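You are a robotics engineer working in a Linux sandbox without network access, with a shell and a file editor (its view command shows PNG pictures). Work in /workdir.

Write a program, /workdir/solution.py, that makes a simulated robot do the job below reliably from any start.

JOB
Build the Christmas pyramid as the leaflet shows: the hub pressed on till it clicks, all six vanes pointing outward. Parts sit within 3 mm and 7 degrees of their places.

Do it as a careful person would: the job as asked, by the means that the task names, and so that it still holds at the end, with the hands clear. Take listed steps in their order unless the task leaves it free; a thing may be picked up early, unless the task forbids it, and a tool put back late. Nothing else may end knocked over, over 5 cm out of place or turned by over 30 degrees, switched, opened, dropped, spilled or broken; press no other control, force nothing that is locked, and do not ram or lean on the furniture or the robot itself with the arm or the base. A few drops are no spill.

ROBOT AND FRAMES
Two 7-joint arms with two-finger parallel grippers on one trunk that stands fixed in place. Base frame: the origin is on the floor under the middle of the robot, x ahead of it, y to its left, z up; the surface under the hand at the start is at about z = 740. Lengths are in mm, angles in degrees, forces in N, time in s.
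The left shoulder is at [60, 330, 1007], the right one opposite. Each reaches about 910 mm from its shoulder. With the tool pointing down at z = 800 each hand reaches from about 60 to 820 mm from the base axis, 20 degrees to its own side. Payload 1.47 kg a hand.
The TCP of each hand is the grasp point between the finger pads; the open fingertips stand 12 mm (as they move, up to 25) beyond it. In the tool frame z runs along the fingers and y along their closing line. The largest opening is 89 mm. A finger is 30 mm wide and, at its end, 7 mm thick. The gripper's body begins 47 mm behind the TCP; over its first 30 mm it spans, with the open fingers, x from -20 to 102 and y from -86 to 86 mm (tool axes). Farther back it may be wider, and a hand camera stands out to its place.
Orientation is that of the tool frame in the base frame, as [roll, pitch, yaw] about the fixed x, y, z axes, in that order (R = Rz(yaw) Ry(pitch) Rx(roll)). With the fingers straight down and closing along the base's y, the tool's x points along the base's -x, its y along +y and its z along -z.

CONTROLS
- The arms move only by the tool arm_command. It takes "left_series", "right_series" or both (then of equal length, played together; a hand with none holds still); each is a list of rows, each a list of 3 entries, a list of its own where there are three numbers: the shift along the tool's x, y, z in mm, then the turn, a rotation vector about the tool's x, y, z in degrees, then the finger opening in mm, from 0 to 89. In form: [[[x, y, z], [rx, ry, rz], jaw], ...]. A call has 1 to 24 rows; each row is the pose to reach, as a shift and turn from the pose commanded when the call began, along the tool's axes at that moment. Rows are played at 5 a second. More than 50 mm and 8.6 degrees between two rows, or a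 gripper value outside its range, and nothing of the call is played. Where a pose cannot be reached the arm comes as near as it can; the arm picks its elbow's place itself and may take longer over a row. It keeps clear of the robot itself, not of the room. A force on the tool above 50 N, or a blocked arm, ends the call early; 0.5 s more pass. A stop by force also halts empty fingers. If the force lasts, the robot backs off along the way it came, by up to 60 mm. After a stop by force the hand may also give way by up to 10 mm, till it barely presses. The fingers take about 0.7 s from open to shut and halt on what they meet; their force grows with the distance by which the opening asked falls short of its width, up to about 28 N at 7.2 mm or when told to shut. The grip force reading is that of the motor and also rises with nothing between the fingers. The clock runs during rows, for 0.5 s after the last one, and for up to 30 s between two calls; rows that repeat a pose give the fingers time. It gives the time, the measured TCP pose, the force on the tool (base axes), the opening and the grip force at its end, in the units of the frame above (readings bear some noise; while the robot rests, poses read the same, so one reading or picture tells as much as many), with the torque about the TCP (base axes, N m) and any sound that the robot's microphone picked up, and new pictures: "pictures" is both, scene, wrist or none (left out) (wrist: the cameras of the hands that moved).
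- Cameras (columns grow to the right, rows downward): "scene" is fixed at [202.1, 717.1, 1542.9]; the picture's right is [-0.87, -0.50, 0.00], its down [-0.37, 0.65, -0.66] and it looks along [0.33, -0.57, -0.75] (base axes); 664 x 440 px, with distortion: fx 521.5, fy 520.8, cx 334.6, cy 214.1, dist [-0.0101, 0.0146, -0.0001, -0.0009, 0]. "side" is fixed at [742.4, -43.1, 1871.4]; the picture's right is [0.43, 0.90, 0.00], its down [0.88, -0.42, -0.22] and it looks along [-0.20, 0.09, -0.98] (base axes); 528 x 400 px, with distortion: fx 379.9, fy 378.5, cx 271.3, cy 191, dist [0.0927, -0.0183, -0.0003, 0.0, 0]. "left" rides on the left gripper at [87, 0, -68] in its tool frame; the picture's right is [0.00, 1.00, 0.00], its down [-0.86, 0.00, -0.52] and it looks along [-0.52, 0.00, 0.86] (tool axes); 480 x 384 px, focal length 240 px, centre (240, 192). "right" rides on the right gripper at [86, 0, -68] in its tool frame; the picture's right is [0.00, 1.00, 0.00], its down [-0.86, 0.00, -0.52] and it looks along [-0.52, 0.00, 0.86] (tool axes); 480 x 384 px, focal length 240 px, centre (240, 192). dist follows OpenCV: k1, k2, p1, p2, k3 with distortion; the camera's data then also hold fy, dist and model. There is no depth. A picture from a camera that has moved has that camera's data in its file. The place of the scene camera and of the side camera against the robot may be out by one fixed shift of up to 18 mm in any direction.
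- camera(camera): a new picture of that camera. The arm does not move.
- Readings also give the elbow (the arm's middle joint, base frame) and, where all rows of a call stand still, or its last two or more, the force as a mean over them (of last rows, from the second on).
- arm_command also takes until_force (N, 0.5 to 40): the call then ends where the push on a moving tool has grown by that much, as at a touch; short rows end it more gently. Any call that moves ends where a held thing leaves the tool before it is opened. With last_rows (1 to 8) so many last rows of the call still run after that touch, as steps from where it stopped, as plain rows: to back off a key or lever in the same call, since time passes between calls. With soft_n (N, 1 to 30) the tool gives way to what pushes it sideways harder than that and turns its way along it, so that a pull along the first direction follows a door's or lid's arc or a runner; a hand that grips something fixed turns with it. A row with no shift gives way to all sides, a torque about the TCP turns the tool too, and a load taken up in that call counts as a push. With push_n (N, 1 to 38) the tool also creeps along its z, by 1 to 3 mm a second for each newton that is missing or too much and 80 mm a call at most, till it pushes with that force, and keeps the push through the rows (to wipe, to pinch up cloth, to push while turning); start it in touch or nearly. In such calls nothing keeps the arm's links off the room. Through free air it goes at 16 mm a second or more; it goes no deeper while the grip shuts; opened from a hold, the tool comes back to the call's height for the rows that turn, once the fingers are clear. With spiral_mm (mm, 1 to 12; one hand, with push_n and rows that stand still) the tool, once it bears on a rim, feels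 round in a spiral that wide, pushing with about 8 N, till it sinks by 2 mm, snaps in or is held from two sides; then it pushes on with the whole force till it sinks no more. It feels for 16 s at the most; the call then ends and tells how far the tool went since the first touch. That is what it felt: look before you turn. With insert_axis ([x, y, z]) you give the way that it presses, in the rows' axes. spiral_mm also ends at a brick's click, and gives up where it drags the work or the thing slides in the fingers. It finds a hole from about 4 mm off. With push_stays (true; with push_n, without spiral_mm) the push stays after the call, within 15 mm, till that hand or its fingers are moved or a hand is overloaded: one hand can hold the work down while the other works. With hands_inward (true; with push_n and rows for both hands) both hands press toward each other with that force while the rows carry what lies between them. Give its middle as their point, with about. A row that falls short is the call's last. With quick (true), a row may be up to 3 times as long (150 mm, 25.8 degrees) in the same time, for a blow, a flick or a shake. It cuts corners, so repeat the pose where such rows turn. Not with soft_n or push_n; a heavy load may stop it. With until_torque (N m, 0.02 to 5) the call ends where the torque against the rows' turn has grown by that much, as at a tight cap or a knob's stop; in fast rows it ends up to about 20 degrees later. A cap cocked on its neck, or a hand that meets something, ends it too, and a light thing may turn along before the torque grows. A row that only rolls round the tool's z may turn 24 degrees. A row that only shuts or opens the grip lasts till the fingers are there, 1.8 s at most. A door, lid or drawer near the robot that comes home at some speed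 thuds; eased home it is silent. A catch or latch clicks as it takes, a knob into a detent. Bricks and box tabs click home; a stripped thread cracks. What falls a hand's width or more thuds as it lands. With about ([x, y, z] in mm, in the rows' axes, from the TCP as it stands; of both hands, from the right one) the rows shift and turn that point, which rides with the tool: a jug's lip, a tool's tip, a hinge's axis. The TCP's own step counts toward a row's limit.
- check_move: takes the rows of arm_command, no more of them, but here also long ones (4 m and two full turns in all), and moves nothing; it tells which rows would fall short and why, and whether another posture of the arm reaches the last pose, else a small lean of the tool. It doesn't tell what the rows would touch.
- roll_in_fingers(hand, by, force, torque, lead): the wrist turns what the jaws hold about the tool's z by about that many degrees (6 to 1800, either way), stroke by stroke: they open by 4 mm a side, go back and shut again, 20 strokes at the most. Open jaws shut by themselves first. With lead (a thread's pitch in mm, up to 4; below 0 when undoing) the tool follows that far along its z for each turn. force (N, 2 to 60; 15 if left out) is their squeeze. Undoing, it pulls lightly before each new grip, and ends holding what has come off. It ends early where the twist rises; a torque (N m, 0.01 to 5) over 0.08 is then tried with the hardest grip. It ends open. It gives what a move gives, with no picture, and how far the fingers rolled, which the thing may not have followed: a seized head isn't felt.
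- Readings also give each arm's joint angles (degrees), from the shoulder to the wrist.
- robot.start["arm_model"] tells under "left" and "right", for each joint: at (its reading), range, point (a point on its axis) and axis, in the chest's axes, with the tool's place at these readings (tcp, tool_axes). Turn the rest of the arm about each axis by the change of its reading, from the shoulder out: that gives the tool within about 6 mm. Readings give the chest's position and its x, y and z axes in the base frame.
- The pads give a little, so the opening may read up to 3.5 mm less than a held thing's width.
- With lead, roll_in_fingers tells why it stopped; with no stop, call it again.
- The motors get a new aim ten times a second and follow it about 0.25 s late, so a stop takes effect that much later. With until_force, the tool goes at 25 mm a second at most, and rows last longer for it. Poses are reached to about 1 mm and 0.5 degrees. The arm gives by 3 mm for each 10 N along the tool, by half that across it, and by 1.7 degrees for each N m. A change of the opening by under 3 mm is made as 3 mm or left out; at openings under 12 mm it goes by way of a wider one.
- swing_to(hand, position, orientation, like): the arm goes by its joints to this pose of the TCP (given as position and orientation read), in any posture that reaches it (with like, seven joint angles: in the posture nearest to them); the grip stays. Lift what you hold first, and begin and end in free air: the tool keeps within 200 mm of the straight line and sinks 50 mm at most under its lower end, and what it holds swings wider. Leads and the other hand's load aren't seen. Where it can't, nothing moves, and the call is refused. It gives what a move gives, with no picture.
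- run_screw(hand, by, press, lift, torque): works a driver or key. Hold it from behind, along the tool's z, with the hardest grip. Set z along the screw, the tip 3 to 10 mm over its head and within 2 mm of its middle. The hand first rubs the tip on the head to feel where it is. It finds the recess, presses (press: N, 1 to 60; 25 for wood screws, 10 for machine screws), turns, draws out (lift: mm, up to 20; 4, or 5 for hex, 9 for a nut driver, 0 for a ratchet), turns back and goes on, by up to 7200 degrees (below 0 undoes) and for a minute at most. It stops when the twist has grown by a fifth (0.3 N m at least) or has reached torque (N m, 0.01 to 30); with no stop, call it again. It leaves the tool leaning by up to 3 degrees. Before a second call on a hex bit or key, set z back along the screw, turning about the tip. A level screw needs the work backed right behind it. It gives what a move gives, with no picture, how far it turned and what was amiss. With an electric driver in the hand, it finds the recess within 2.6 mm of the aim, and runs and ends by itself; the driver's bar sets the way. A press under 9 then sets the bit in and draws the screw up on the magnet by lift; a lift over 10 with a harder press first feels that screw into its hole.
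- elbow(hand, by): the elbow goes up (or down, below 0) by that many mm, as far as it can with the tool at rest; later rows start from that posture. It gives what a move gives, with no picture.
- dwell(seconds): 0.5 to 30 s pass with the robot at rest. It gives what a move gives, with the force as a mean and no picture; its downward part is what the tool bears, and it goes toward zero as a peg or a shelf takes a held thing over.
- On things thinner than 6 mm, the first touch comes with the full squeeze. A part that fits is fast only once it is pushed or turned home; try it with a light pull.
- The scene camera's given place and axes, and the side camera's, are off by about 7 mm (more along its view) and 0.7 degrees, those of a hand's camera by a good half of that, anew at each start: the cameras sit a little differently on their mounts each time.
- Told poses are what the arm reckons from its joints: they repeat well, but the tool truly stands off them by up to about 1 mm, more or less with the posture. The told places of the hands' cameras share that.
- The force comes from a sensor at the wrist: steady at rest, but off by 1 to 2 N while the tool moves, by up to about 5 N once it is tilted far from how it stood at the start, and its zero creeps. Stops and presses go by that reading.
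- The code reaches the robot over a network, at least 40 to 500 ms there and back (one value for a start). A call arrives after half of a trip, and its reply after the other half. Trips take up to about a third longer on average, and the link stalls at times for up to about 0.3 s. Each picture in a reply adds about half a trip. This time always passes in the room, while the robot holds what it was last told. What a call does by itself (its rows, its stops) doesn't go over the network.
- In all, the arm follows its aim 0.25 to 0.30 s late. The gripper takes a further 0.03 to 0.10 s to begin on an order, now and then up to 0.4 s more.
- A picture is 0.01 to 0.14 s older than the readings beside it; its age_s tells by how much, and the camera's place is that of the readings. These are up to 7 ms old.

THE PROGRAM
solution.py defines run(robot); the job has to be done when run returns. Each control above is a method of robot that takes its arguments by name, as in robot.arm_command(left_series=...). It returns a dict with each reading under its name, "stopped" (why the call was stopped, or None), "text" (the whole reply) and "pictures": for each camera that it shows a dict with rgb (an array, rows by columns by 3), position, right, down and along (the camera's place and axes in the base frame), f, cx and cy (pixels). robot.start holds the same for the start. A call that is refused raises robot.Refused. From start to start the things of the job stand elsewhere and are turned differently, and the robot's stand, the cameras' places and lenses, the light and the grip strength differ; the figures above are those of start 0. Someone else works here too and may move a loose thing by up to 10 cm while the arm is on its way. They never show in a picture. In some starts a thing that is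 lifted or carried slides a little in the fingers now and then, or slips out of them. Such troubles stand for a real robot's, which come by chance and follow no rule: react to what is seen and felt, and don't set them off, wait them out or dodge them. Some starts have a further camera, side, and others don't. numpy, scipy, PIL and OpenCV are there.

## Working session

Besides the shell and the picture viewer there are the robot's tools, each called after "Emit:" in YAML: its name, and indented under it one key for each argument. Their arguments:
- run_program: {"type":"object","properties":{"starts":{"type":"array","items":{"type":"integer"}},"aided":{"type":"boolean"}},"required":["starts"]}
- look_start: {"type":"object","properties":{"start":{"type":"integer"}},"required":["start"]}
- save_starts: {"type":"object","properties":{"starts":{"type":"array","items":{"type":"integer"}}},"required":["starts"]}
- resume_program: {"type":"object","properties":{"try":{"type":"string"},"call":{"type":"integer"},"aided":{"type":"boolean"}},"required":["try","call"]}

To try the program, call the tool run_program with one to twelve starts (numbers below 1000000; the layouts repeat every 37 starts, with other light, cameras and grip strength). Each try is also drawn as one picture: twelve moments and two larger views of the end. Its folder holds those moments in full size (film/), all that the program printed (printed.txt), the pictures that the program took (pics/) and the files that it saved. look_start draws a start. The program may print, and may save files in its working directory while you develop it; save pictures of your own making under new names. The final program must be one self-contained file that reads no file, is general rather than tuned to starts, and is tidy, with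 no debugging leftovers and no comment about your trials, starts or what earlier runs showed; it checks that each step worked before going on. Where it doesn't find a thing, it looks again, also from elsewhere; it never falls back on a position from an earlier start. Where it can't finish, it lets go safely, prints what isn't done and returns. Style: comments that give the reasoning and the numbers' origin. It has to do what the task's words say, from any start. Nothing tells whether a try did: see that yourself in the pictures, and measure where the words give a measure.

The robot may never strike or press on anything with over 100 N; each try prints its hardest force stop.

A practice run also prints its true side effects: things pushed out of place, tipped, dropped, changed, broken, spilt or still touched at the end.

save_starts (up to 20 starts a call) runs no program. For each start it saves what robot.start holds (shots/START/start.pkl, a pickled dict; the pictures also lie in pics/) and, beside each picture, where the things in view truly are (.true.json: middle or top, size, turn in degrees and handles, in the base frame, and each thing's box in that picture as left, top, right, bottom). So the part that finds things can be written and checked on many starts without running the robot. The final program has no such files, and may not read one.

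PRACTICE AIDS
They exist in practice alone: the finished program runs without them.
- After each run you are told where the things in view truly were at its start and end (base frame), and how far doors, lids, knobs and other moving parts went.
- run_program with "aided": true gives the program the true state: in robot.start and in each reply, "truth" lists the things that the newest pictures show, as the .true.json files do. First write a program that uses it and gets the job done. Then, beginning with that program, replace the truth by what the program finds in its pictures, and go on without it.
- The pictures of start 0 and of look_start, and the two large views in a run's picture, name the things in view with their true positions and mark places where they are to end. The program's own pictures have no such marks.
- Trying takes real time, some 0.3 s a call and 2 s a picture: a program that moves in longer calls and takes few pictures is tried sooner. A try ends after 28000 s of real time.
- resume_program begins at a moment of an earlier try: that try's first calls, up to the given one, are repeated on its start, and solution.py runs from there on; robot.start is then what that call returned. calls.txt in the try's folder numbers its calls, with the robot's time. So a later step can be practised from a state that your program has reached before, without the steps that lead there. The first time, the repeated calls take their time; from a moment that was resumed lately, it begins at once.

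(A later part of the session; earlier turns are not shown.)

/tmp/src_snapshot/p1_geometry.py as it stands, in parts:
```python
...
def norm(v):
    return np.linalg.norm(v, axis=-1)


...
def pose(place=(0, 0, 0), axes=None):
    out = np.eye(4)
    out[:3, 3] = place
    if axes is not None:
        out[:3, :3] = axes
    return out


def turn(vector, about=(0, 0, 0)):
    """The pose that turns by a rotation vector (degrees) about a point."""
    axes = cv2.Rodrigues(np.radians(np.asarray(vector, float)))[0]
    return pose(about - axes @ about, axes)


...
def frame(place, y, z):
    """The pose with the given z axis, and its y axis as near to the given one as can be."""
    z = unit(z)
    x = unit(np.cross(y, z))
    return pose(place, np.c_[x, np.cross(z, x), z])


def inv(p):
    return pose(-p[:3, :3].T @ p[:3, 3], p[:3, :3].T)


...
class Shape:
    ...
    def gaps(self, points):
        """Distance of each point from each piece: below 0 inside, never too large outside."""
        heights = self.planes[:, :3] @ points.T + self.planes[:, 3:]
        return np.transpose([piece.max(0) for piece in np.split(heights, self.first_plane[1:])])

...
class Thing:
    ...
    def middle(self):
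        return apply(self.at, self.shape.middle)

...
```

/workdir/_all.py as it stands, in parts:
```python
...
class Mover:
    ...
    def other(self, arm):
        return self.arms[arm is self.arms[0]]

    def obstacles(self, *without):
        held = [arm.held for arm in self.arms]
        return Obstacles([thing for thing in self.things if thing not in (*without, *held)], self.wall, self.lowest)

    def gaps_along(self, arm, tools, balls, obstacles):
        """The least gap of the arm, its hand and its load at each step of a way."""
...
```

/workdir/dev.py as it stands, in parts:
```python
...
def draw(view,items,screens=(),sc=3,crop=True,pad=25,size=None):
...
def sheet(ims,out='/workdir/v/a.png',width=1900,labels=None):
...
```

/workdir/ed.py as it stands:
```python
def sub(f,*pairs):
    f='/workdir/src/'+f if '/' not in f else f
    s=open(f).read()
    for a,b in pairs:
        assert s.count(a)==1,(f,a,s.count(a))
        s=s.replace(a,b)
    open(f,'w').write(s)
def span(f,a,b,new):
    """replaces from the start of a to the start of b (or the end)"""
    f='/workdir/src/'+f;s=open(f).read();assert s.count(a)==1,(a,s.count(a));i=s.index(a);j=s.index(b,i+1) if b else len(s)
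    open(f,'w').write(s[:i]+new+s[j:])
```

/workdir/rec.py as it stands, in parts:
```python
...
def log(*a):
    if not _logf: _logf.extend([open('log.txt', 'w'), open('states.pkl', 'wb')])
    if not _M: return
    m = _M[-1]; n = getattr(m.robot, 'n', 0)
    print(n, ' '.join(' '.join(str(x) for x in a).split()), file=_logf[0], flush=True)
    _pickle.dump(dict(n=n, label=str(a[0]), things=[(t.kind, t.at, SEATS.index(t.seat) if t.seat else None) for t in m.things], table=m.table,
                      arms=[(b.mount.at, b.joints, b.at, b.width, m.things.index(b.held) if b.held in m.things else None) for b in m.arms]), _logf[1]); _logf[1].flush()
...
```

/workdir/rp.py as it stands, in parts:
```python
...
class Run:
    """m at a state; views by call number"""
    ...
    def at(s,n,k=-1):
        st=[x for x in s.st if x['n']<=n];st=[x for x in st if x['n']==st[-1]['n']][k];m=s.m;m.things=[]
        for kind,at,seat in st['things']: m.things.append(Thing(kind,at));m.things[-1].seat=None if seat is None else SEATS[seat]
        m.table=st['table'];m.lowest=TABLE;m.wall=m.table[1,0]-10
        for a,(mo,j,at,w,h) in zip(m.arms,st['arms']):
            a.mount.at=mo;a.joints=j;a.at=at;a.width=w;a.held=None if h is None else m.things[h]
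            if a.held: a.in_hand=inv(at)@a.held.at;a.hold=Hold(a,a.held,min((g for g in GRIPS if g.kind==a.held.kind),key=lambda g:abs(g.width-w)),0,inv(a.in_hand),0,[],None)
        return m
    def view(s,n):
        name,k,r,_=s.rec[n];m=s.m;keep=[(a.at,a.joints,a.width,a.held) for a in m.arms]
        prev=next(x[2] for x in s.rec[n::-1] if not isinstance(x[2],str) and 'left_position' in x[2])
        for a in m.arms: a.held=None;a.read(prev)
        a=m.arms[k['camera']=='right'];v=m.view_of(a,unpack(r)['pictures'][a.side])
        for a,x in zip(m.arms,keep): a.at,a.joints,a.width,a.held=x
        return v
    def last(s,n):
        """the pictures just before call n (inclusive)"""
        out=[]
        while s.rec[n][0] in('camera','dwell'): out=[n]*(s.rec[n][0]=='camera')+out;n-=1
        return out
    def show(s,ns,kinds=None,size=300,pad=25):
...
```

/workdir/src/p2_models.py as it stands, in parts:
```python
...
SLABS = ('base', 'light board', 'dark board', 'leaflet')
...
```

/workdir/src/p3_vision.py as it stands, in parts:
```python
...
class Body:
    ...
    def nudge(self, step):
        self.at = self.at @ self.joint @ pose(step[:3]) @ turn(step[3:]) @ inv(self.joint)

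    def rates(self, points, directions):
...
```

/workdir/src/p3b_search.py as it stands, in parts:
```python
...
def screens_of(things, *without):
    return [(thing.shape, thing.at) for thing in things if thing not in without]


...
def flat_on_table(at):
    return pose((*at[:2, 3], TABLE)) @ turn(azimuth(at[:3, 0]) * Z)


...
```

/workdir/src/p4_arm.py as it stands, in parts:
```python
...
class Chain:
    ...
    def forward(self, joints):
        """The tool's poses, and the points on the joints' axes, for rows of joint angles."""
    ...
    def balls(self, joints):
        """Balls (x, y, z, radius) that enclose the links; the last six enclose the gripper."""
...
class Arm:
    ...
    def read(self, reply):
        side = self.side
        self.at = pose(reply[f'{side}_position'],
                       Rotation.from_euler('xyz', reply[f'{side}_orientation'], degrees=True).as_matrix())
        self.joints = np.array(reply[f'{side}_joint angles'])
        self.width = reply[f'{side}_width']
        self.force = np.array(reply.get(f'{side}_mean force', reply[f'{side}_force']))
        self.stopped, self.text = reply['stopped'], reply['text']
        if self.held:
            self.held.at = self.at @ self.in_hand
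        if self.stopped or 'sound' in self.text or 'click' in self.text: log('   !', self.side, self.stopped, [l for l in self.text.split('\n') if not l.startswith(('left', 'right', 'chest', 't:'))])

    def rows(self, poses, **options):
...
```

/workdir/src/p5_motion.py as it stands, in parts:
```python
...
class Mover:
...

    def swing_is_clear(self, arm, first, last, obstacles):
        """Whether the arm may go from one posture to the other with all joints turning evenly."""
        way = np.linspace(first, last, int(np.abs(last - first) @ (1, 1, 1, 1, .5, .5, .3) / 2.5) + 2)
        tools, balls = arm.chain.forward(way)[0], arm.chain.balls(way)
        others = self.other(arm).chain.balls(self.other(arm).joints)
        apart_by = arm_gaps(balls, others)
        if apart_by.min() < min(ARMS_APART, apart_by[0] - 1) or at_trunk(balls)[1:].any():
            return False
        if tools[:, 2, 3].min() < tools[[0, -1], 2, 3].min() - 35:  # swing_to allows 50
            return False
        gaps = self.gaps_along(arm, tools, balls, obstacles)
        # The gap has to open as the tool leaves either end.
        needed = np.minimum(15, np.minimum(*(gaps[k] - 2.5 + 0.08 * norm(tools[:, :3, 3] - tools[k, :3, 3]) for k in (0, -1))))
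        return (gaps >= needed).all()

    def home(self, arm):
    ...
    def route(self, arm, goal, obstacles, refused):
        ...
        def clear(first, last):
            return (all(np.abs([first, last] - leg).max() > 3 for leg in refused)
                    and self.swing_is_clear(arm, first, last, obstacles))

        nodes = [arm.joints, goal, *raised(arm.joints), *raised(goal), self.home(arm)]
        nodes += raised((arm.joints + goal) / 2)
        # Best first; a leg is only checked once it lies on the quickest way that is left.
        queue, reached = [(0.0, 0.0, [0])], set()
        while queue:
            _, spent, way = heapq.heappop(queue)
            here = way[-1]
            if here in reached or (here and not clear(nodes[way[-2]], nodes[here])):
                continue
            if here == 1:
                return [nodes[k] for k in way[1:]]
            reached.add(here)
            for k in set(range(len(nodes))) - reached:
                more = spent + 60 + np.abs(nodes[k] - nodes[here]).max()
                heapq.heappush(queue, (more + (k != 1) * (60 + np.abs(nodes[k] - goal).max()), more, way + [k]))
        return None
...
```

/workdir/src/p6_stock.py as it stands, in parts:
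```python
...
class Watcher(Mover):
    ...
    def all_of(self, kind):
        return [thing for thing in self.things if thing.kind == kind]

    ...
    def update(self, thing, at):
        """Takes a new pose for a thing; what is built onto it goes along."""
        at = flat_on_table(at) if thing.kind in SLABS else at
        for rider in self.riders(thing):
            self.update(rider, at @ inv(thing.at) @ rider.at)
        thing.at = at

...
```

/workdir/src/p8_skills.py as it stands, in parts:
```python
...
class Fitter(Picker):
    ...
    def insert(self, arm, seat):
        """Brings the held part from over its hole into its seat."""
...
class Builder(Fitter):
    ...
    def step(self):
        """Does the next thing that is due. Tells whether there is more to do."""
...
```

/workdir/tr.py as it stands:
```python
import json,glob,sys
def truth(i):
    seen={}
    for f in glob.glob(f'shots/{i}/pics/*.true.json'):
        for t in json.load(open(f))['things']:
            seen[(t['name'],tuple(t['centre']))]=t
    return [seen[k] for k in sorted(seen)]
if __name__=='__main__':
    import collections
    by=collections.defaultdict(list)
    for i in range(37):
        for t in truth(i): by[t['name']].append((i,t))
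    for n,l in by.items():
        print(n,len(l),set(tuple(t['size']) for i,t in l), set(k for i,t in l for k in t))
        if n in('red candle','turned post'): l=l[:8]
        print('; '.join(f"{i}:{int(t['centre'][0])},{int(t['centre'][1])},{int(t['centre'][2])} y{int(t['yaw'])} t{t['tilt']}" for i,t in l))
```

```bash
cd /workdir; cut -c1-170 runs/012_start22/log.txt | grep -v -E "review|^[0-9]+ \[" | head -150
```

```text
33 spindle t=54 cpu 14 1.0 lw16l30t30(0.1,0.2)-lw16l30t30(0.1,0.8) [547. 167. 838.] tilt 0
37 confirm spindle merit 0.93 moved 1.2
40 confirm spindle merit 0.94 moved 1.1
43 reach_in short 0.5 [-0.1 0.9 0.1]
44 pinch width 15.9 of 15.8 [-0.2 0.6 0.3]
47 held merit 0.87 by 0.5 [-0.2 -0.3 0.1 0.1 0.2 0.1] width 15.9
47 deliver 0.8 lw16l30t30(0.0,0.0)-lw16l30t30(0.0,0.8)
50 host [0.83] [-1.1 0.9 -0.6 0. -0. 0. ] eye [ 113. -197. 100.]
55 work [0.88 0.91] unsure 0.14 0.12 slip [ 0.4 0. -0.6 0.1 -0. -0. ]
55 line_up off [-1.42 -1.13 16.83] [-0.1 -0.1 0. ]
60 work [0.9 0.9] unsure 0.14 0.10 slip [-0.1 0.1 0.7 -0. 0.1 0. ]
60 line_up off [ 0.62 0.12 -0.36] [ 0.3 -0.1 0.1]
65 work [0.9 0.89] unsure 0.14 0.10 slip [-0.1 -0.2 -0.5 0.1 -0.1 -0. ]
65 line_up off [-0.33 -0.74 0.89] [-0.2 0.3 -0.4]
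70 work [0.9 0.89] unsure 0.14 0.10 slip [ 0.3 0.3 -0.4 -0.1 -0.1 -0.1]
71 ! left stopped in row 24 (left hand): the force on the tool changed by as much as was asked; the commanded pose now lies on the row's line, as far along as the tool go
71 lower to -1.5 got 1.6 [-0.3 1.3 0.6]
73 work [0.9 0.91] unsure 0.14 0.08 slip [-0.1 -0.2 0.8 0.1 -0. 0.1]
73 height 0.8
77 seated merit 0.96 [-0.3 -0.1 0.9] [ 0.1 -0.1 -0.4]
77 fir t=136 cpu 21 2.2 rw21l-30t30(0.9,0.2)-rw21l-30t30(0.9,1.0) [224. -66. 769.] tilt 0
83 confirm fir merit 0.80 moved 4.5
87 confirm fir merit 0.75 moved 2.6
90 reach_in short 0.4 [0.1 0.2 0.2]
91 pinch width 20.8 of 20.6 [0.2 0.2 0.2]
94 held merit 0.72 by 1.8 [ 0.6 1.2 -0.8 0.7 -0.1 0.3] width 20.8
94 deliver 1.0 rw21l-30t30(0.0,0.0)-rw21l-30t30(0.0,1.0)
101 work [0.94 0.48] unsure 1.06 0.22 slip [ 0.9 0.1 0.3 -0.3 10.6 0.3]
101 held merit 0.48 by 1.0 [ 0. -0.1 0.2 0.2 1.7 -0.2] width 20.8
101 MISHAP the fir has slid in the fingers
103 held merit 0.62 by 8.5 [ 2.9 0.1 -8.1 0.3 2.2 -0.4] width 20.8
103 deliver 0.9 rw21l-30t30(0.0,0.0)-rw21l-30t31(0.0,0.9)
107 work [0.95 0.47] unsure 1.95 0.22 slip [ 0.6 -0.1 0.3 0.3 6.3 -0.2]
107 held merit 0.60 by 5.1 [ 1. 0. -9.5 -0.3 21.9 0.2] width 20.8
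107 line_up off [ 0.17 0.36 17.16] [-0. -1.2 0. ]
111 lower to -1.5 got -0.7 [0.2 0.4 0.7]
112 work [0.9 0.49] unsure 2.87 0.45 slip [-0.3 0.4 0. 0. 0.4 0.3]
112 held merit 0.50 by 0.2 [-0.1 0. 0.1 0. 0. -0. ] width 20.8
112 height 0.2
115 seated merit 0.53 [ 0.1 0.3 -1. ] [ 0. 2.2 -0. ]
115 fir t=226 cpu 40 2.4 rw21l-15t15(1.0,0.1)-rw21l-15t16(1.0,1.3) [271. 210. 770.] tilt 0
120 confirm fir merit 0.83 moved 2.5
124 confirm fir merit 0.70 moved 2.2
127 reach_in short 0.6 [ 0.2 -0.3 0.1]
128 pinch width 20.8 of 20.6 [ 0.1 -0.2 0.2]
131 held merit 0.63 by 1.9 [ 0.4 1.3 -0.5 0.4 -0.7 -0.8] width 20.8
131 deliver 1.0 rw21l-15t15(0.0,0.0)-rw21l-15t12(0.0,1.0)
140 work [0.93 0.74] unsure 0.38 0.22 slip [ 0.9 -1.4 -0.1 -0.2 -0.5 0.6]
140 line_up off [ 1.64 -2.51 17.19] [ 0.5 -0.6 0. ]
145 work [0.93 0.67] unsure 0.45 0.23 slip [-0.6 0.1 0.1 -0.1 1.5 -0.2]
145 line_up off [-1.22 -0.51 0.11] [ 0.1 1.4 -0. ]
150 work [0.93 0.69] unsure 0.46 0.22 slip [ 0.1 -0.4 -0. -0.1 0.1 0.1]
150 line_up off [-0.03 0.08 0.59] [ 0.2 -0.1 -0. ]
154 lower to -1.5 got -0.5 [ 0.3 -1. 2. ]
156 work [0.95 0.56] unsure 2.51 0.27 slip [-0. 0.3 0.3 0.1 -0.1 -0.2]
156 height 0.3
160 seated merit 0.78 [-0.1 0.4 -0.7] [-0.3 -0.2 0. ]
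160 fir t=303 cpu 46 2.2 lw21l-30t30(0.9,0.2)-lw21l-30t28(0.9,1.1) [394. 352. 769.] tilt 0
165 confirm fir merit 0.84 moved 1.7
168 confirm fir merit 0.82 moved 1.2
171 reach_in short 0.3 [-0.4 1.1 0. ]
172 pinch width 20.8 of 20.6 [-0.3 1.2 0.5]
175 held merit 0.77 by 2.0 [ 0.7 -1.4 -0.8 -0.1 -0.9 -0.6] width 20.8
175 deliver 0.8 lw21l-30t30(0.0,0.0)-lw21l-30t27(0.0,0.8)
180 host [0.88] [ 1.2 -1.4 -0.3 -0. -0.1 -0.7] eye [ 152. -127. 148.]
187 work [0.94 0.82] unsure 0.49 0.16 slip [-0.2 1. 0.1 0.2 1.6 0.3]
187 line_up off [ 0.9 0.38 16.92] [ 0. 1.6 -0. ]
192 work [0.94 0.77] unsure 0.56 0.17 slip [-0.2 0.2 0.6 0. 0.1 0.1]
192 line_up off [ 0.74 0.42 -0.29] [ 0.1 -0.3 0. ]
197 work [0.94 0.74] unsure 0.50 0.17 slip [-0.2 0.2 -0.2 0. -0.4 0.2]
197 line_up off [-0.12 0.19 -0.52] [-0. -0.6 0. ]
201 ! left stopped in row 10 (left hand): the force on the tool changed by as much as was asked; the commanded pose now lies on the row's line, as far along as the tool g
201 lower to -1.5 got 7.0 [-0.5 0.6 1.2]
203 work [0.92 0.61] unsure 0.84 0.36 slip [0.1 0.2 0.3 0.1 1. 0.1]
203 height 8.1
204 line_up off [ 0.69 0.04 -1.47] [-0.3 3.4 -0. ]
208 ! left stopped in row 17 (left hand): the force on the tool changed by as much as was asked; the commanded pose now lies on the row's line, as far along as the tool g
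208 lower to -1.5 got -0.9 [0.3 0.4 0.4]
210 work [0.92 0.62] unsure 1.88 0.67 slip [-0.6 -0.3 0.2 -0. 0.2 -0.1]
210 height -0.0
214 seated merit 0.71 [ 0. -2.5 -0.6] [-0.1 0.9 0. ]
214 post t=396 cpu 51 0.8 lw21l-15t15(0.0,0.1)-lw21l-15t15(0.0,0.7) [457. 109. 822.] tilt 0
219 confirm post merit 0.77 moved 1.2
222 confirm post merit 0.78 moved 0.8
225 reach_in short 0.7 [0.2 0.5 0.1]
226 pinch width 20.8 of 21.0 [0.2 0.6 0.2]
229 held merit 0.75 by 0.6 [ 0.5 -0.1 0.1 0.1 -0. -0.1] width 20.8
229 deliver 0.7 lw21l-15t15(0.0,0.0)-lw21l-15t15(0.0,0.7)
232 host [0.84] [-1. 0.5 -0.1 0. 0. -0. ] eye [ 78. -135. 201.]
237 work [0.9 0.88] unsure 0.19 0.16 slip [-0.3 -1.4 0.5 -0.1 0.4 -0.1]
237 line_up off [ 1.21 -0.52 16.76] [ 0.2 0.3 -0. ]
242 work [0.92 0.85] unsure 0.19 0.13 slip [-0.4 1. 0.1 -0. 0.1 -0. ]
242 line_up off [ 0.45 1.14 -0.21] [-0. 0. 0.]
247 work [0.91 0.89] unsure 0.19 0.13 slip [ 0.1 0.5 -0. 0. -0.1 -0. ]
247 line_up off [-0.03 0.31 -0.38] [-0. -0. 0.]
251 lower to -1.5 got 0.1 [0. 1.4 2.8]
253 work [0.89 0.85] unsure 0.31 0.12 slip [ 0.3 -0.3 0.1 0. 0.2 -0. ]
253 height -0.1
257 seated merit 0.88 [ 0.3 -0.5 0. ] [ 0.1 -0. 0. ]
257 post t=465 cpu 54 0.9 lw21l15t15(0.0,0.1)-lw21l15t15(0.0,0.7) [460. 169. 822.] tilt 0
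262 confirm post merit 0.87 moved 0.8
265 confirm post merit 0.59 moved 0.6
268 reach_in short 0.5 [0. 1.2 0.2]
269 pinch width 20.8 of 21.0 [-0.1 1.3 0.2]
272 held merit 0.71 by 0.4 [-0.2 -0.2 -0.3 -0.1 -0. -0.1] width 20.8
272 deliver 0.7 lw21l15t15(0.0,0.0)-lw21l15t15(0.0,0.7)
276 host [0.81] [-1.7 -0.8 -0.4 -0. -0.1 -0. ] eye [ 28. -152. 201.]
281 work [0.88 0.81] unsure 0.36 0.22 slip [ 1.1 -0.1 -0.9 0.1 -0.2 -0.2]
281 line_up off [-0.9 -0.89 18.67] [-0. 0.1 0. ]
286 work [0.86 0.79] unsure 0.33 0.21 slip [ 0.3 -0.2 0. 0.1 -0.4 -0.3]
286 line_up off [ 1.04 0.27 -0.21] [-0.1 -0.8 -0. ]
291 work [0.86 0.83] unsure 0.28 0.21 slip [-0.1 0.1 -1.8 0.2 0.3 -0.2]
291 line_up off [ 0.58 -0.5 0.9 ] [-0.1 -0. 0. ]
296 work [0.86 0.83] unsure 0.32 0.21 slip [ 0.2 0.2 1.8 0. -0.2 -0.2]
297 ! left stopped in row 3 (left hand): the force on the tool changed by as much as was asked; the commanded pose now lies on the row's line, as far along as the tool go
297 lower to -1.5 got 18.0 [0.1 1.3 0.4]
299 work [0.86 0.81] unsure 0.31 0.21 slip [-0.1 -0.1 0.2 0.1 -0. -0.1]
299 height 17.8
300 line_up off [ 0.62 -0.85 1.83] [-0.1 -0.3 -0. ]
304 ! left stopped in row 23 (left hand): the force on the tool changed by as much as was asked; the commanded pose now lies on the row's line, as far along as the tool g
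304 lower to -1.5 got 0.8 [-0.3 1.3 0.6]
306 work [0.86 0.81] unsure 0.34 0.19 slip [ 0.2 -0. -0.9 0.2 0.3 -0.1]
306 height 1.7
308 lower to -4.0 got 1.6 [-2.1 2.3 8.5]
310 work [0.86 0.83] unsure 0.34 0.19 slip [ 0. -0.1 0. -0.2 -0.2 -0.2]
310 height 1.6
312 lower to -4.0 got 1.5 [-3.6 3.2 17. ]
314 work [0.86 0.84] unsure 0.34 0.19 slip [ 0. -0.2 -0.2 -1. -0.3 -0.2]
314 height 1.6
318 seated merit 0.90 [ 0.1 -0. 1.4] [-0. -0.5 -0. ]
318 bar t=556 cpu 57 1.1 lw28l0t0(0.0,0.6)-lw28l0t0(0.0,0.5) [311. -47. 748.] tilt 0
323 confirm bar merit 0.84 moved 4.2
323 MISHAP the bar is not where it was
323 search ['bar']
328 found; missing []
328 bar t=579 cpu 67 1.5 rw28l-15t15(0.3,0.7)-rw28l-15t15(0.3,0.5) [311. -46. 747.] tilt 0
334 confirm bar merit 0.95 moved 2.2
338 confirm bar merit 0.92 moved 2.0
341 reach_in short 0.4 [-0.4 0. 0.1]
342 pinch width 28.1 of 28.0 [-0.3 -0. 0.3]
345 held merit 0.83 by 1.8 [-0.1 1.1 0.5 1. -0.1 -0.8] width 28.1
345 deliver 0.5 rw28l-15t15(0.0,0.0)-rw28l-15t15(0.0,0.5)
348 host [0.93 0.81 0.82 0.89] [ 0.6 -0.9 -0.4 -0.1 -0.1 -0. ] eye [-33. 194. 184.]
350 ! right stopped (right hand): the held thing left the tool; the commanded pose is now the measured one ['stopped (right hand): the held thing left the tool; the comma
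350 MISHAP the right arm was stopped on its way: stopped (right hand): the held thing left the tool; the commanded pose is now the measured one
350 search ['bar']
359 found; missing []
359 bar t=649 cpu 78 1.1 lw28l30t36(0.0,0.5)-lw28l30t30(0.0,0.5) [349. 0. 760.] tilt 6
365 confirm bar merit 0.93 moved 3.5
369 confirm bar merit 0.97 moved 1.1
```

```bash
cd /workdir; python - <<'E'
import sys;sys.path.insert(0,'/workdir')
from ed import *
sub('p4_arm.py',("log('   !', self.side, self.stopped, [l for l in self.text.split('\\n') if not l.startswith(('left', 'right', 'chest', 't:'))])",
"log('   !', self.side[0], 'touch' if 'as much as was asked' in str(self.stopped) else str(self.stopped)[:90], *[l[:90] for l in self.text.split('\\n') if not l.startswith(('left', 'right', 'chest', 't:', 'stopped'))])"))
E
cat > lg.sh <<'E'
#!/bin/bash
# lg.sh run from to
awk -v a=${2:-0} -v b=${3:-99999} '$1>=a && $1<=b' /workdir/runs/$1/log.txt | grep -v -E "^[0-9]+ \[" | sed -E 's/stopped in row [0-9]+ \((left|right) hand\): the force on the tool changed.*/touch/' | cut -c1-130
E
chmod +x lg.sh; ./lg.sh 012_start22 369 | grep -v -E "confirm|reach_in"; echo; ./lg.sh 012_start2 | grep -E "MISHAP|!|t=|search|found|review|seated|host" | grep -v touch
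```

```text
373 pinch width 28.1 of 28.0 [0.1 0.4 0.8]
376 held merit 0.81 by 2.5 [-0.1 -1.2 0.9 -0.7 0.6 -0.1] width 28.1
376 deliver 0.6 lw28l30t37(0.0,0.0)-lw28l30t29(0.0,0.6)
379 host [0.9 0.89 0.73 0.75] [-1.6 1.9 -0.6 -0. 0.1 0.2] eye [ 174. -146. 128.]
379 review base support 0.94 length 763
385 work [0.91 0.89 0.7 0.83 0.84] unsure 0.20 0.28 slip [-0.7 -0.2 -1.7 0.5 -0.8 0.4]
385 line_up off [-3.44 0.83 17.76] [-0.2 -0.7 -0.3]
390 work [0.91 0.88 0.55 0.83 0.85] unsure 0.19 0.27 slip [-0.4 0. 0.1 0.3 0.1 0.2]
390 line_up off [ 0.95 -0.84 -0.23] [-0.2 0.4 -0.1]
395 work [0.91 0.88 0.53 0.82 0.84] unsure 0.19 0.27 slip [-0. 0. -0. 0.1 0.1 0. ]
395 line_up off [-0.62 0.08 0.11] [-0.2 -0. -0.1]
400 work [0.91 0.88 0.51 0.81 0.85] unsure 0.19 0.27 slip [-0. -0.1 0.2 0. 0. 0. ]
401 ! left touch
401 lower to 21.0 got 47.6 [0.1 1.2 1.3]
403 work [0.91 0.89 0.54 0.77 0.84] unsure 0.20 0.27 slip [ 0.1 0.1 -0.2 -0.2 -0.1 -0.1]
403 height 47.8
404 line_up off [-1.02 0.26 1.44] [ 0. -0.1 -0. ]
408 ! left touch
408 lower to 21.0 got 47.5 [0.1 1.1 1.1]
410 work [0.91 0.89 0.51 0.79 0.86] unsure 0.20 0.27 slip [-0.2 0.1 -0.2 -0.3 -0.1 -0.2]
410 height 47.6
411 line_up off [-0.93 0.64 1.87] [ 0.4 0.3 -0.1]
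415 ! left touch
415 lower to 21.0 got 47.7 [-0.1 1.3 1. ]
417 work [0.91 0.88 0.53 0.82 0.86] unsure 0.20 0.27 slip [ 0.2 -0.1 -0.1 0.1 -0. -0. ]
417 height 47.8
418 line_up off [-1.84 -1.56 1.64] [-0.1 0.2 -0. ]
422 ! left touch
422 lower to 21.0 got 47.8 [0. 1. 1.2]
424 work [0.9 0.88 0.53 0.81 0.87] unsure 0.19 0.27 slip [-0.2 0.1 0.2 0.3 0.1 0.2]
424 height 47.6
425 line_up off [1.86 1.53 1.46] [ 0. 0.2 -0. ]
429 ! left touch
429 lower to 21.0 got 47.8 [0.1 1.1 1.5]
431 work [0.91 0.89 0.56 0.8 0.86] unsure 0.19 0.27 slip [-0.1 -0.2 -0.2 -0.1 -0. 0. ]
431 height 48.0
432 line_up off [ 0.66 -0.78 1.86] [ 0.1 -0.4 -0.1]
436 ! left touch
436 lower to 21.0 got 47.7 [-0.2 1.3 1.4]
438 work [0.9 0.88 0.54 0.81 0.86] unsure 0.20 0.27 slip [ 0.5 0.2 0.1 0.1 -0. 0. ]
438 height 47.9
439 line_up off [ 1.81 -0.11 2.04] [ 0. -0.3 -0.1]
443 ! left touch
443 lower to 21.0 got 48.2 [-0.2 1.1 1.2]
445 work [0.92 0.88 0.55 0.82 0.86] unsure 0.20 0.27 slip [ 0. -0.2 0.5 -0.1 0.1 0. ]
445 height 47.8
446 line_up off [-1.19 -2.9 1.66] [ 0.1 0.3 -0. ]
449 ! left touch
449 lower to 21.0 got 47.7 [0.2 1.3 1.6]
451 work [0.91 0.88 0.54 0.81 0.87] unsure 0.20 0.27 slip [-0.7 -0.3 -0.4 -0.3 -0. -0.1]
451 height 47.8
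452 line_up off [0.85 2.57 1.57] [ 0.2 -0.1 -0.1]
456 ! left touch
456 lower to 21.0 got 47.3 [-0.2 1.1 1.3]
458 work [0.91 0.88 0.52 0.82 0.85] unsure 0.19 0.27 slip [-0.6 0.5 0.9 -0.2 0.3 0.2]
458 height 46.1
459 line_up off [2.57 0.7 0.03] [ 0.3 0.6 -0.4]
463 ! left touch
463 lower to 21.0 got 46.3 [-0.2 1.1 1.3]
465 work [0.9 0.82 0.49 0.79 0.35] unsure 0.24 0.27 slip [-0.3 -0.4 1.8 -0.4 0.6 0.8]
465 held merit 0.07 by 311.4 [-1.2 -1.7 1.1 -2.8 -0.1 0.1] width 28.1
465 MISHAP the bar has slid in the fingers
467 held merit 0.05 by 320.3 [-7.3 1.8 5.5 -1.1 7.3 0.9] width 28.1
467 deliver None
467 lay_down at [309. -26. 742.]
471 held merit 0.05 by 204.4 [-3. 0.4 1.4 -0.4 1.2 0.3] width 28.1
473 ! left touch
475 MISHAP no bar can be gripped
475 MISHAP no bar can be gripped
475 MISHAP no bar can be gripped
475 MISHAP no bar can be gripped
475 MISHAP no bar can be gripped

33 spindle t=48 cpu 14 1.1 lw16l-30t30(0.1,0.3)-lw16l-30t30(0.1,0.7) [641. 280. 833.] tilt 0
68 seated merit 0.85 [-0.7 0.3 0.4] [0.2 0.2 0.3]
68 fir t=109 cpu 20 2.5 lw21l-15t15(1.0,0.1)-lw21l-15t15(1.0,1.4) [ 357. -134. 770.] tilt 0
104 seated merit 0.40 [-0.1 0.2 -2.1] [-0.3 2. 0. ]
114 seated merit 0.23 [-0.1 0.2 -2.1] [-0.3 2. 0. ]
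114 MISHAP the fir is not in its seat
114 search ['fir']
126 review base support 0.03 length 2728
151 review dark board support 0.55 length 1363
151 review light board support 0.91 length 1524
151 review base support 0.88 length 1990
151 found; missing []
151 fir t=235 cpu 41 2.5 rw21l-30t30(0.9,0.4)-rw21l-30t30(0.9,1.3) [344. 374. 770.] tilt 1
175 MISHAP the fir has slid in the fingers
209 seated merit 0.66 [-0.3 0. -0.4] [0.1 1. 0. ]
209 fir t=329 cpu 60 2.2 lw21l15t15(1.0,0.1)-lw21l15t13(1.0,1.1) [708. 190. 770.] tilt 0
228 ! right stopped (right hand): the force on the tool passed its limit at 60 N (the readings are from after the stop); the comma
228 MISHAP the right arm was stopped on its way: stopped (right hand): the force on the tool passed its limit at 60 N (the reading
233 ! right stopped (right hand): the force on the tool passed its limit at 79 N (the readings are from after the stop); the comma
233 MISHAP the right arm was stopped on its way: stopped (right hand): the force on the tool passed its limit at 79 N (the reading
237 ! right stopped (right hand): the force on the tool passed its limit at 75 N (the readings are from after the stop); the comma
237 MISHAP the right arm was stopped on its way: stopped (right hand): the force on the tool passed its limit at 75 N (the reading
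243 host [0.94] [-5.6 -1.9 0.7 0.4 -0.5 -0.9] eye [-184. -67. 148.]
243 review base support 0.93 length 1212
268 seated merit 0.47 [-0.6 -0. 0.3] [-1. -0.5 -0. ]
268 fir t=410 cpu 76 4.3 rw23l-90t2(0.7,0.3)=>lw21l60t58(0.9,0.9) [ 602. -118. 776.] tilt 88
271 ! right stopped (right hand): the force on the tool passed its limit at 50 N (the readings are from after the stop); the comma
271 MISHAP the right arm was stopped on its way: stopped (right hand): the force on the tool passed its limit at 50 N (the reading
273 fir t=431 cpu 88 5.0 rw23l-90t2(1.4,0.3)=>lw21l60t58(0.9,0.9) [ 602. -118. 776.] tilt 88
274 ! right stopped (right hand): the force on the tool passed its limit at 53 N (the readings are from after the stop); the comma
274 MISHAP the right arm was stopped on its way: stopped (right hand): the force on the tool passed its limit at 53 N (the reading
276 fir t=450 cpu 101 5.6 rw23l-90t2(2.1,0.2)=>lw21l60t58(0.9,0.9) [ 602. -118. 776.] tilt 88
278 ! right stopped (right hand): the force on the tool passed its limit at 71 N (the readings are from after the stop); the comma
278 MISHAP the right arm was stopped on its way: stopped (right hand): the force on the tool passed its limit at 71 N (the reading
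280 fir t=468 cpu 113 6.1 rw23l90t2(1.6,1.2)=>lw21l60t58(0.9,0.9) [ 602. -118. 776.] tilt 88
284 MISHAP the fir is not where it was
```

```bash
cd /workdir; ./lg.sh 012_start2 68 245 | grep -v -E "line_up|height|reach_in|pinch"; sed -n '226,240p' runs/012_start2/calls.txt | cut -c1-150
```

```text
68 seated merit 0.85 [-0.7 0.3 0.4] [0.2 0.2 0.3]
68 fir t=109 cpu 20 2.5 lw21l-15t15(1.0,0.1)-lw21l-15t15(1.0,1.4) [ 357. -134. 770.] tilt 0
73 confirm fir merit 0.85 moved 2.7
77 confirm fir merit 0.74 moved 2.0
84 held merit 0.62 by 2.3 [-1.4 0.9 0.9 0.8 0.1 -0.8] width 20.7
84 deliver 0.9 lw21l-15t15(0.0,0.0)-lw21l-15t15(0.0,0.9)
88 work [0.92 0.56] unsure 0.62 0.36 slip [ 0.2 -0.2 0.3 -0.2 -0.4 0. ]
92 work [0.93 0.48] unsure 0.67 0.38 slip [-0.3 0.3 -0.1 -0. 2. -0.3]
92 held merit 0.52 by 0.1 [-0. -0. -0. 0. 0.1 -0. ] width 20.7
96 work [0.91 0.45] unsure 0.75 0.38 slip [ 0.2 -0.2 -0.1 0. 0.3 0.2]
96 held merit 0.47 by 0.1 [ 0.1 0. -0.1 -0. 0. 0. ] width 20.7
100 lower to -1.5 got -1.2 [ 0.2 -0.4 -0.1]
101 work [0.87 0.48] unsure 3.21 0.66 slip [-0.1 -0.1 -0. -0.1 0.6 0.1]
101 held merit 0.47 by 0.1 [-0.1 -0. 0. 0. -0.1 0. ] width 20.7
104 seated merit 0.40 [-0.1 0.2 -2.1] [-0.3 2. 0. ]
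114 seated merit 0.23 [-0.1 0.2 -2.1] [-0.3 2. 0. ]
114 MISHAP the fir is not in its seat
114 search ['fir']
126 review base support 0.03 length 2728
151 review dark board support 0.55 length 1363
151 review light board support 0.91 length 1524
151 review base support 0.88 length 1990
151 found; missing []
151 fir t=235 cpu 41 2.5 rw21l-30t30(0.9,0.4)-rw21l-30t30(0.9,1.3) [344. 374. 770.] tilt 1
158 confirm fir merit 0.84 moved 5.4
162 confirm fir merit 0.79 moved 5.6
169 held merit 0.68 by 1.2 [-0.4 -0.8 -0.1 -0.5 -1. -0.2] width 20.7
169 deliver 1.0 rw21l-30t30(0.0,0.0)-rw21l-30t29(0.0,1.0)
175 work [0.93 0.58] unsure 1.03 0.27 slip [ 2. 0.8 -0.2 0.3 9.7 0.2]
175 MISHAP the fir has slid in the fingers
177 held merit 0.67 by 3.3 [ 0.1 -0.5 -0.1 -0.1 -5.2 -0.3] width 20.7
177 deliver 1.2 rw21l-30t29(0.0,0.0)-rw21l-30t34(0.0,1.2)
187 work [0.89 0.66] unsure 0.59 0.19 slip [-1.4 -1. 0. -0.6 -2.9 -0.4]
192 work [0.88 0.62] unsure 0.65 0.18 slip [ 0.1 -0.2 -0.5 0. -1. -0.1]
197 work [0.88 0.62] unsure 0.63 0.18 slip [-0.1 0.1 0.2 0. 0.3 0. ]
202 work [0.86 0.65] unsure 0.62 0.18 slip [ 0.4 -0.1 -0.2 -0. -0.6 -0. ]
203 lower to -1.5 got -0.6 [ 0.2 -1. 3.4]
205 work [0.81 0.51] unsure 1.33 0.30 slip [-0.1 0.1 0.1 0.1 0.1 -0. ]
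209 seated merit 0.66 [-0.3 0. -0.4] [0.1 1. 0. ]
209 fir t=329 cpu 60 2.2 lw21l15t15(1.0,0.1)-lw21l15t13(1.0,1.1) [708. 190. 770.] tilt 0
214 confirm fir merit 0.84 moved 1.9
218 confirm fir merit 0.81 moved 1.3
225 held merit 0.82 by 1.4 [ 0.1 0.8 -0.9 0.3 0. 0.3] width 20.7
225 deliver 0.7 lw21l15t15(0.0,0.0)-lw21l15t12(0.0,0.7)
228 ! right stopped (right hand): the force on the tool passed its limit at 60 N (the readings are from after the stop); the comma
228 MISHAP the right arm was stopped on its way: stopped (right hand): the force on the tool passed its limit at 60 N (the reading
229 held merit 0.80 by 0.6 [ 0.5 0.1 -0. -0. -0.2 0. ] width 20.7
231 deliver 0.6 lw21l15t15(0.0,0.0)-lw21l15t13(0.0,0.6)
233 ! right stopped (right hand): the force on the tool passed its limit at 79 N (the readings are from after the stop); the comma
233 MISHAP the right arm was stopped on its way: stopped (right hand): the force on the tool passed its limit at 79 N (the reading
234 held merit 0.82 by 1.3 [ 1. 0.6 0.1 0. -0.1 0.2] width 20.7
236 deliver 0.8 lw21l15t15(0.0,0.0)-lw21l15t13(0.0,0.8)
237 ! right stopped (right hand): the force on the tool passed its limit at 75 N (the readings are from after the stop); the comma
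237 MISHAP the right arm was stopped on its way: stopped (right hand): the force on the tool passed its limit at 75 N (the reading
238 held merit 0.81 by 0.8 [-0.6 0.1 -0.5 -0.2 0. -0.1] width 20.7
240 deliver 0.8 lw21l15t15(0.0,0.0)-lw21l15t13(0.0,0.8)
243 host [0.94] [-5.6 -1.9 0.7 0.4 -0.5 -0.9] eye [-184. -67. 148.]
243 review base support 0.93 length 1212
226 355.1 s arm_command
227 358.7 s swing_to
228 360.3 s swing_to
229 360.4 s camera
230 361.8 s dwell
231 364.9 s arm_command
232 369.1 s swing_to
233 370.3 s swing_to
234 370.4 s camera
235 371.7 s dwell
236 374.8 s arm_command
237 377.5 s swing_to
238 377.6 s camera
239 378.9 s dwell
240 382.0 s arm_command
```

View /workdir/runs/012_start2/film.png

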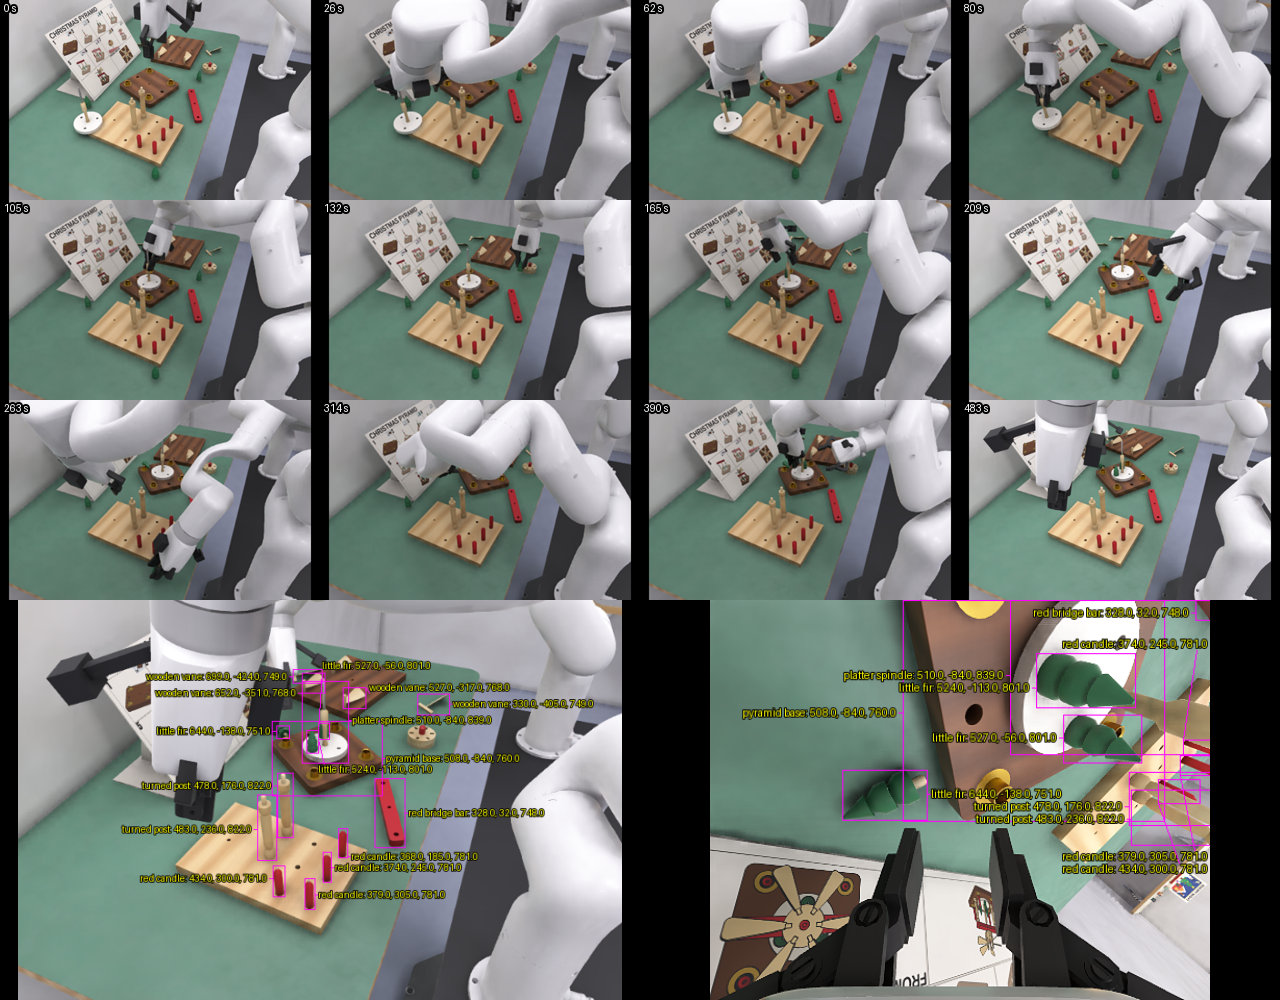

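```bash
cd /workdir; export OMP_NUM_THREADS=1 OPENBLAS_NUM_THREADS=1; cat > sw.py <<'E'
from rp import *
def swings(run,a0,b0):
    R=Run(run);m=R.m;prev=None
    for n,(name,k,r,_) in enumerate(R.rec[:b0+1]):
        if name=='swing_to' and n>=a0 and not isinstance(r,str):
            s=k['hand'];R.at(n);a=m.arms[s=='right'];a.held=None;a.read(prev);m.other(a).held=None;m.other(a).read(prev);q0=a.joints;q=np.array(k['like']);got=np.array(r[s+'_joint angles'])
            way=np.linspace(q0,q,15);g=m.gaps_along(a,a.chain.forward(way)[0],a.chain.balls(way),m.obstacles())
            print(n,s[0],'t%.1f'%(r['t']-prev['t']),'from',np.round(q0),np.round(a.at[:3,3]),'to',np.round(q),np.round(k['position']),'got',np.round(got-q),np.round(r[s+'_position']),'gap %.0f'%g.min(),(r['stopped'] or '')[:0],np.round(r[s+'_force']) if r['stopped'] else '')
        if not isinstance(r,str) and 'left_position' in r: prev=r
if __name__=='__main__': swings(sys.argv[1],int(sys.argv[2]),int(sys.argv[3]))
E
(python sw.py 012_start2 104 120;python sw.py 012_start2 226 240; python sw.py 012_start2 269 278) | tr -s ' ' | sed 's/\.\([] ]\)/\1/g'
```

```text
106 l t2.3 from [ 42 42 1 74 -16 72 -62] [550 -55 864] to [ 44 39 -0 68 -14 80 -65] [550 -55 924] got [-1 -0 2 0 -1 0 1] [550 -55 924] gap 14 
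107 l t1.3 from [ 42 39 2 68 -16 80 -64] [550 -55 924] to [ 25 41 6 72 11 81 -80] [550 -6 880] got [ 0 -0 0 0 -0 -0 0] [550 -7 880] gap -5 
108 l t1.4 from [ 25 41 6 72 10 81 -80] [550 -7 880] to [ 7 48 12 77 36 76 -100] [586 26 834] got [-2 0 3 -0 -2 -1 1] [586 26 835] gap -7 
111 l t3.0 from [ 5 49 15 77 34 75 -99] [586 26 834] to [ 36 40 1 80 -7 78 -50] [526 12 842] got [-0 0 -0 -0 1 0 -0] [528 13 842] gap -33 
112 l t1.8 from [ 36 40 1 80 -6 78 -50] [528 13 842] to [ 66 33 -14 102 -50 58 0] [510 -45 851] got [-1 -1 1 -1 2 0 -1] [512 -44 857] gap -32 
115 l t2.5 from [ 65 32 -13 101 -48 59 -1] [512 -44 857] to [ 67 21 -13 95 -25 59 -15] [ 464 -123 971] got [-2 -0 2 0 -1 0 1] [ 463 -123 971] gap 16 
118 l t2.5 from [ 66 21 -11 95 -26 59 -14] [ 464 -122 971] to [16 36 -1 69 28 77 0] [648 57 973] got [ 0 0 0 -0 -0 0 -0] [648 56 974] gap 20 
227 r t3.6 from [ 16 13 -6 123 42 51 64] [ 519 -154 860] to [-13 7 19 120 33 58 70] [ 523 -189 921] got [ 1 -0 -1 -0 0 0 -0] [ 524 -189 921] gap 20 
228 r t1.6 from [-13 7 18 120 34 58 70] [ 524 -189 921] to [-64 40 49 148 75 35 85] [ 408 -219 737] got [ 21 -16 -12 -12 -15 10 -6] [ 478 -229 788] gap -60 [ 1 -1 8]
232 r t4.2 from [-45 14 38 137 60 53 84] [ 477 -228 836] to [-60 15 53 154 108 59 100] [ 462 -187 850] got [ 2 -1 -2 -0 0 1 1] [ 465 -189 851] gap 1 
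233 r t1.2 from [-58 14 51 154 109 59 101] [ 465 -189 851] to [-85 47 69 159 149 36 85] [ 438 -216 792] got [ 19 -31 -8 -6 -29 14 18] [ 484 -209 838] gap -11 [ 2 -1 2]
237 r t2.7 from [-67 -9 64 158 120 63 124] [ 484 -209 888] to [-85 47 69 159 149 36 85] [ 438 -216 792] got [ 2 -25 6 -4 -9 3 20] [ 486 -257 827] gap -11 [ 1 -4 8]
270 l t2.2 from [ 33 30 2 95 15 52 -72] [542 -50 864] to [-20 -31 -4 123 3 76 -5] [ 400 470 1130] got [ 0 -0 -0 0 -0 -0 0] [ 400 471 1130] gap 14 
271 r t4.6 from [-84 67 69 159 149 36 86] [ 432 -147 832] to [-22 53 20 111 65 75 60] [ 497 -118 756] got [-50 9 40 40 70 -31 18] [ 480 -154 802] gap -77 [ 2 -1 4]
274 r t14.7 from [-78 57 72 154 143 39 81] [ 480 -153 852] to [-26 51 30 107 57 72 60] [516 -95 802] got [-9 -6 9 12 20 -9 10] [540 -88 844] gap -36 [ 5 -0 5]
277 r t12.1 from [-40 39 39 122 75 68 74] [ 537 -122 880] to [-5 30 20 95 31 90 60] [482 -92 921] got [ 1 0 -1 -0 0 0 -0] [483 -92 921] gap -12 
278 r t1.4 from [-4 30 19 95 31 90 60] [483 -92 921] to [ 35 50 -3 65 -19 88 35] [591 -82 838] got [-23 -14 15 16 31 4 14] [502 -78 890] gap -12 [-0 2 1]
```

```bash
cd /workdir; export OMP_NUM_THREADS=1 OPENBLAS_NUM_THREADS=1; python - <<'E'
import sys;sys.path.insert(0,'/workdir')
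from ed import *
sub('p5_motion.py',("""    def swing_is_clear(self, arm, first, last, obstacles):
        \"\"\"Whether the arm may go from one posture to the other with all joints turning evenly.\"\"\"
""","""    def swing_is_clear(self, arm, first, last, obstacles, tight):
        \"\"\"Whether the arm may go from one posture to the other with all joints turning evenly.

        It keeps 15 mm off everything, but for the ends listed as `tight`; from there the gap has to open.
        \"\"\"
"""),
("""        # The gap has to open as the tool leaves either end.
        needed = np.minimum(15, np.minimum(*(gaps[k] - 2.5 + 0.08 * norm(tools[:, :3, 3] - tools[k, :3, 3]) for k in (0, -1))))
        return (gaps >= needed).all()
""","""        needed = np.full(len(way), 15.0)
        for end in tight:
            far = norm(tools[:, :3, 3] - tools[end, :3, 3])
            needed = np.min([needed, gaps[end] - 2.5 + 0.6 * far, max(gaps[end] - 2.5, 1) + 0.08 * far], 0)
        return (gaps >= needed).all()
"""),
("""            return (all(np.abs([first, last] - leg).max() > 3 for leg in refused)
                    and self.swing_is_clear(arm, first, last, obstacles))
""","""            leg, tight = [nodes[first], nodes[last]], [0] * (first == 0) + [-1] * (last == 1)
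            return all(np.abs(leg - other).max() > 3 for other in refused) and self.swing_is_clear(arm, *leg, obstacles, tight)
"""),("not clear(nodes[way[-2]], nodes[here])","not clear(way[-2], here)"))
sub('p3_vision.py',("""        self.at = self.at @ self.joint @ pose(step[:3]) @ turn(step[3:]) @ inv(self.joint)
""","""        self.at = squared(self.at @ self.joint @ pose(step[:3]) @ turn(step[3:]) @ inv(self.joint))
"""))
sub('p1_geometry.py',("def inv(p):",'''def squared(p):
    """The pose with its axes made square again, since rounding errors grow from product to product."""
    return frame(p[:3, 3], p[:3, 1], p[:3, 2])


def inv(p):'''))
sub('p6_stock.py',("at = flat_on_table(at) if thing.kind in SLABS else at","at = flat_on_table(at) if thing.kind in SLABS else squared(at)"))
E
cat > /tmp/a.py <<'E'
import sys;sys.path.insert(0,'/workdir')
from rp import *
R=Run('012_start2');ims,l=R.show([84,88,96,101,175,177,187,205],pad=40);i2,l2=R.show([104,209,268],kinds=['fir'],pad=10)
R=Run('012_start22');i3,l3=R.show([94,101,103,107,140],pad=40)
def crop(R,n):
    m=R.at(n);t=min(m.all_of('fir'),key=lambda t:-t.middle[2]-100*bool(t.seat))
    return [draw(R.view(c),[(t.shape,t.at)],screens_of(m.things,t),size=300,pad=40) for c in R.last(n)]
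R=Run('012_start2');i2=crop(R,104)
sheet(ims+i2+i3,labels=l+[104]*len(i2)+l3)
E
python /tmp/a.py
```

```text
(no output)
```

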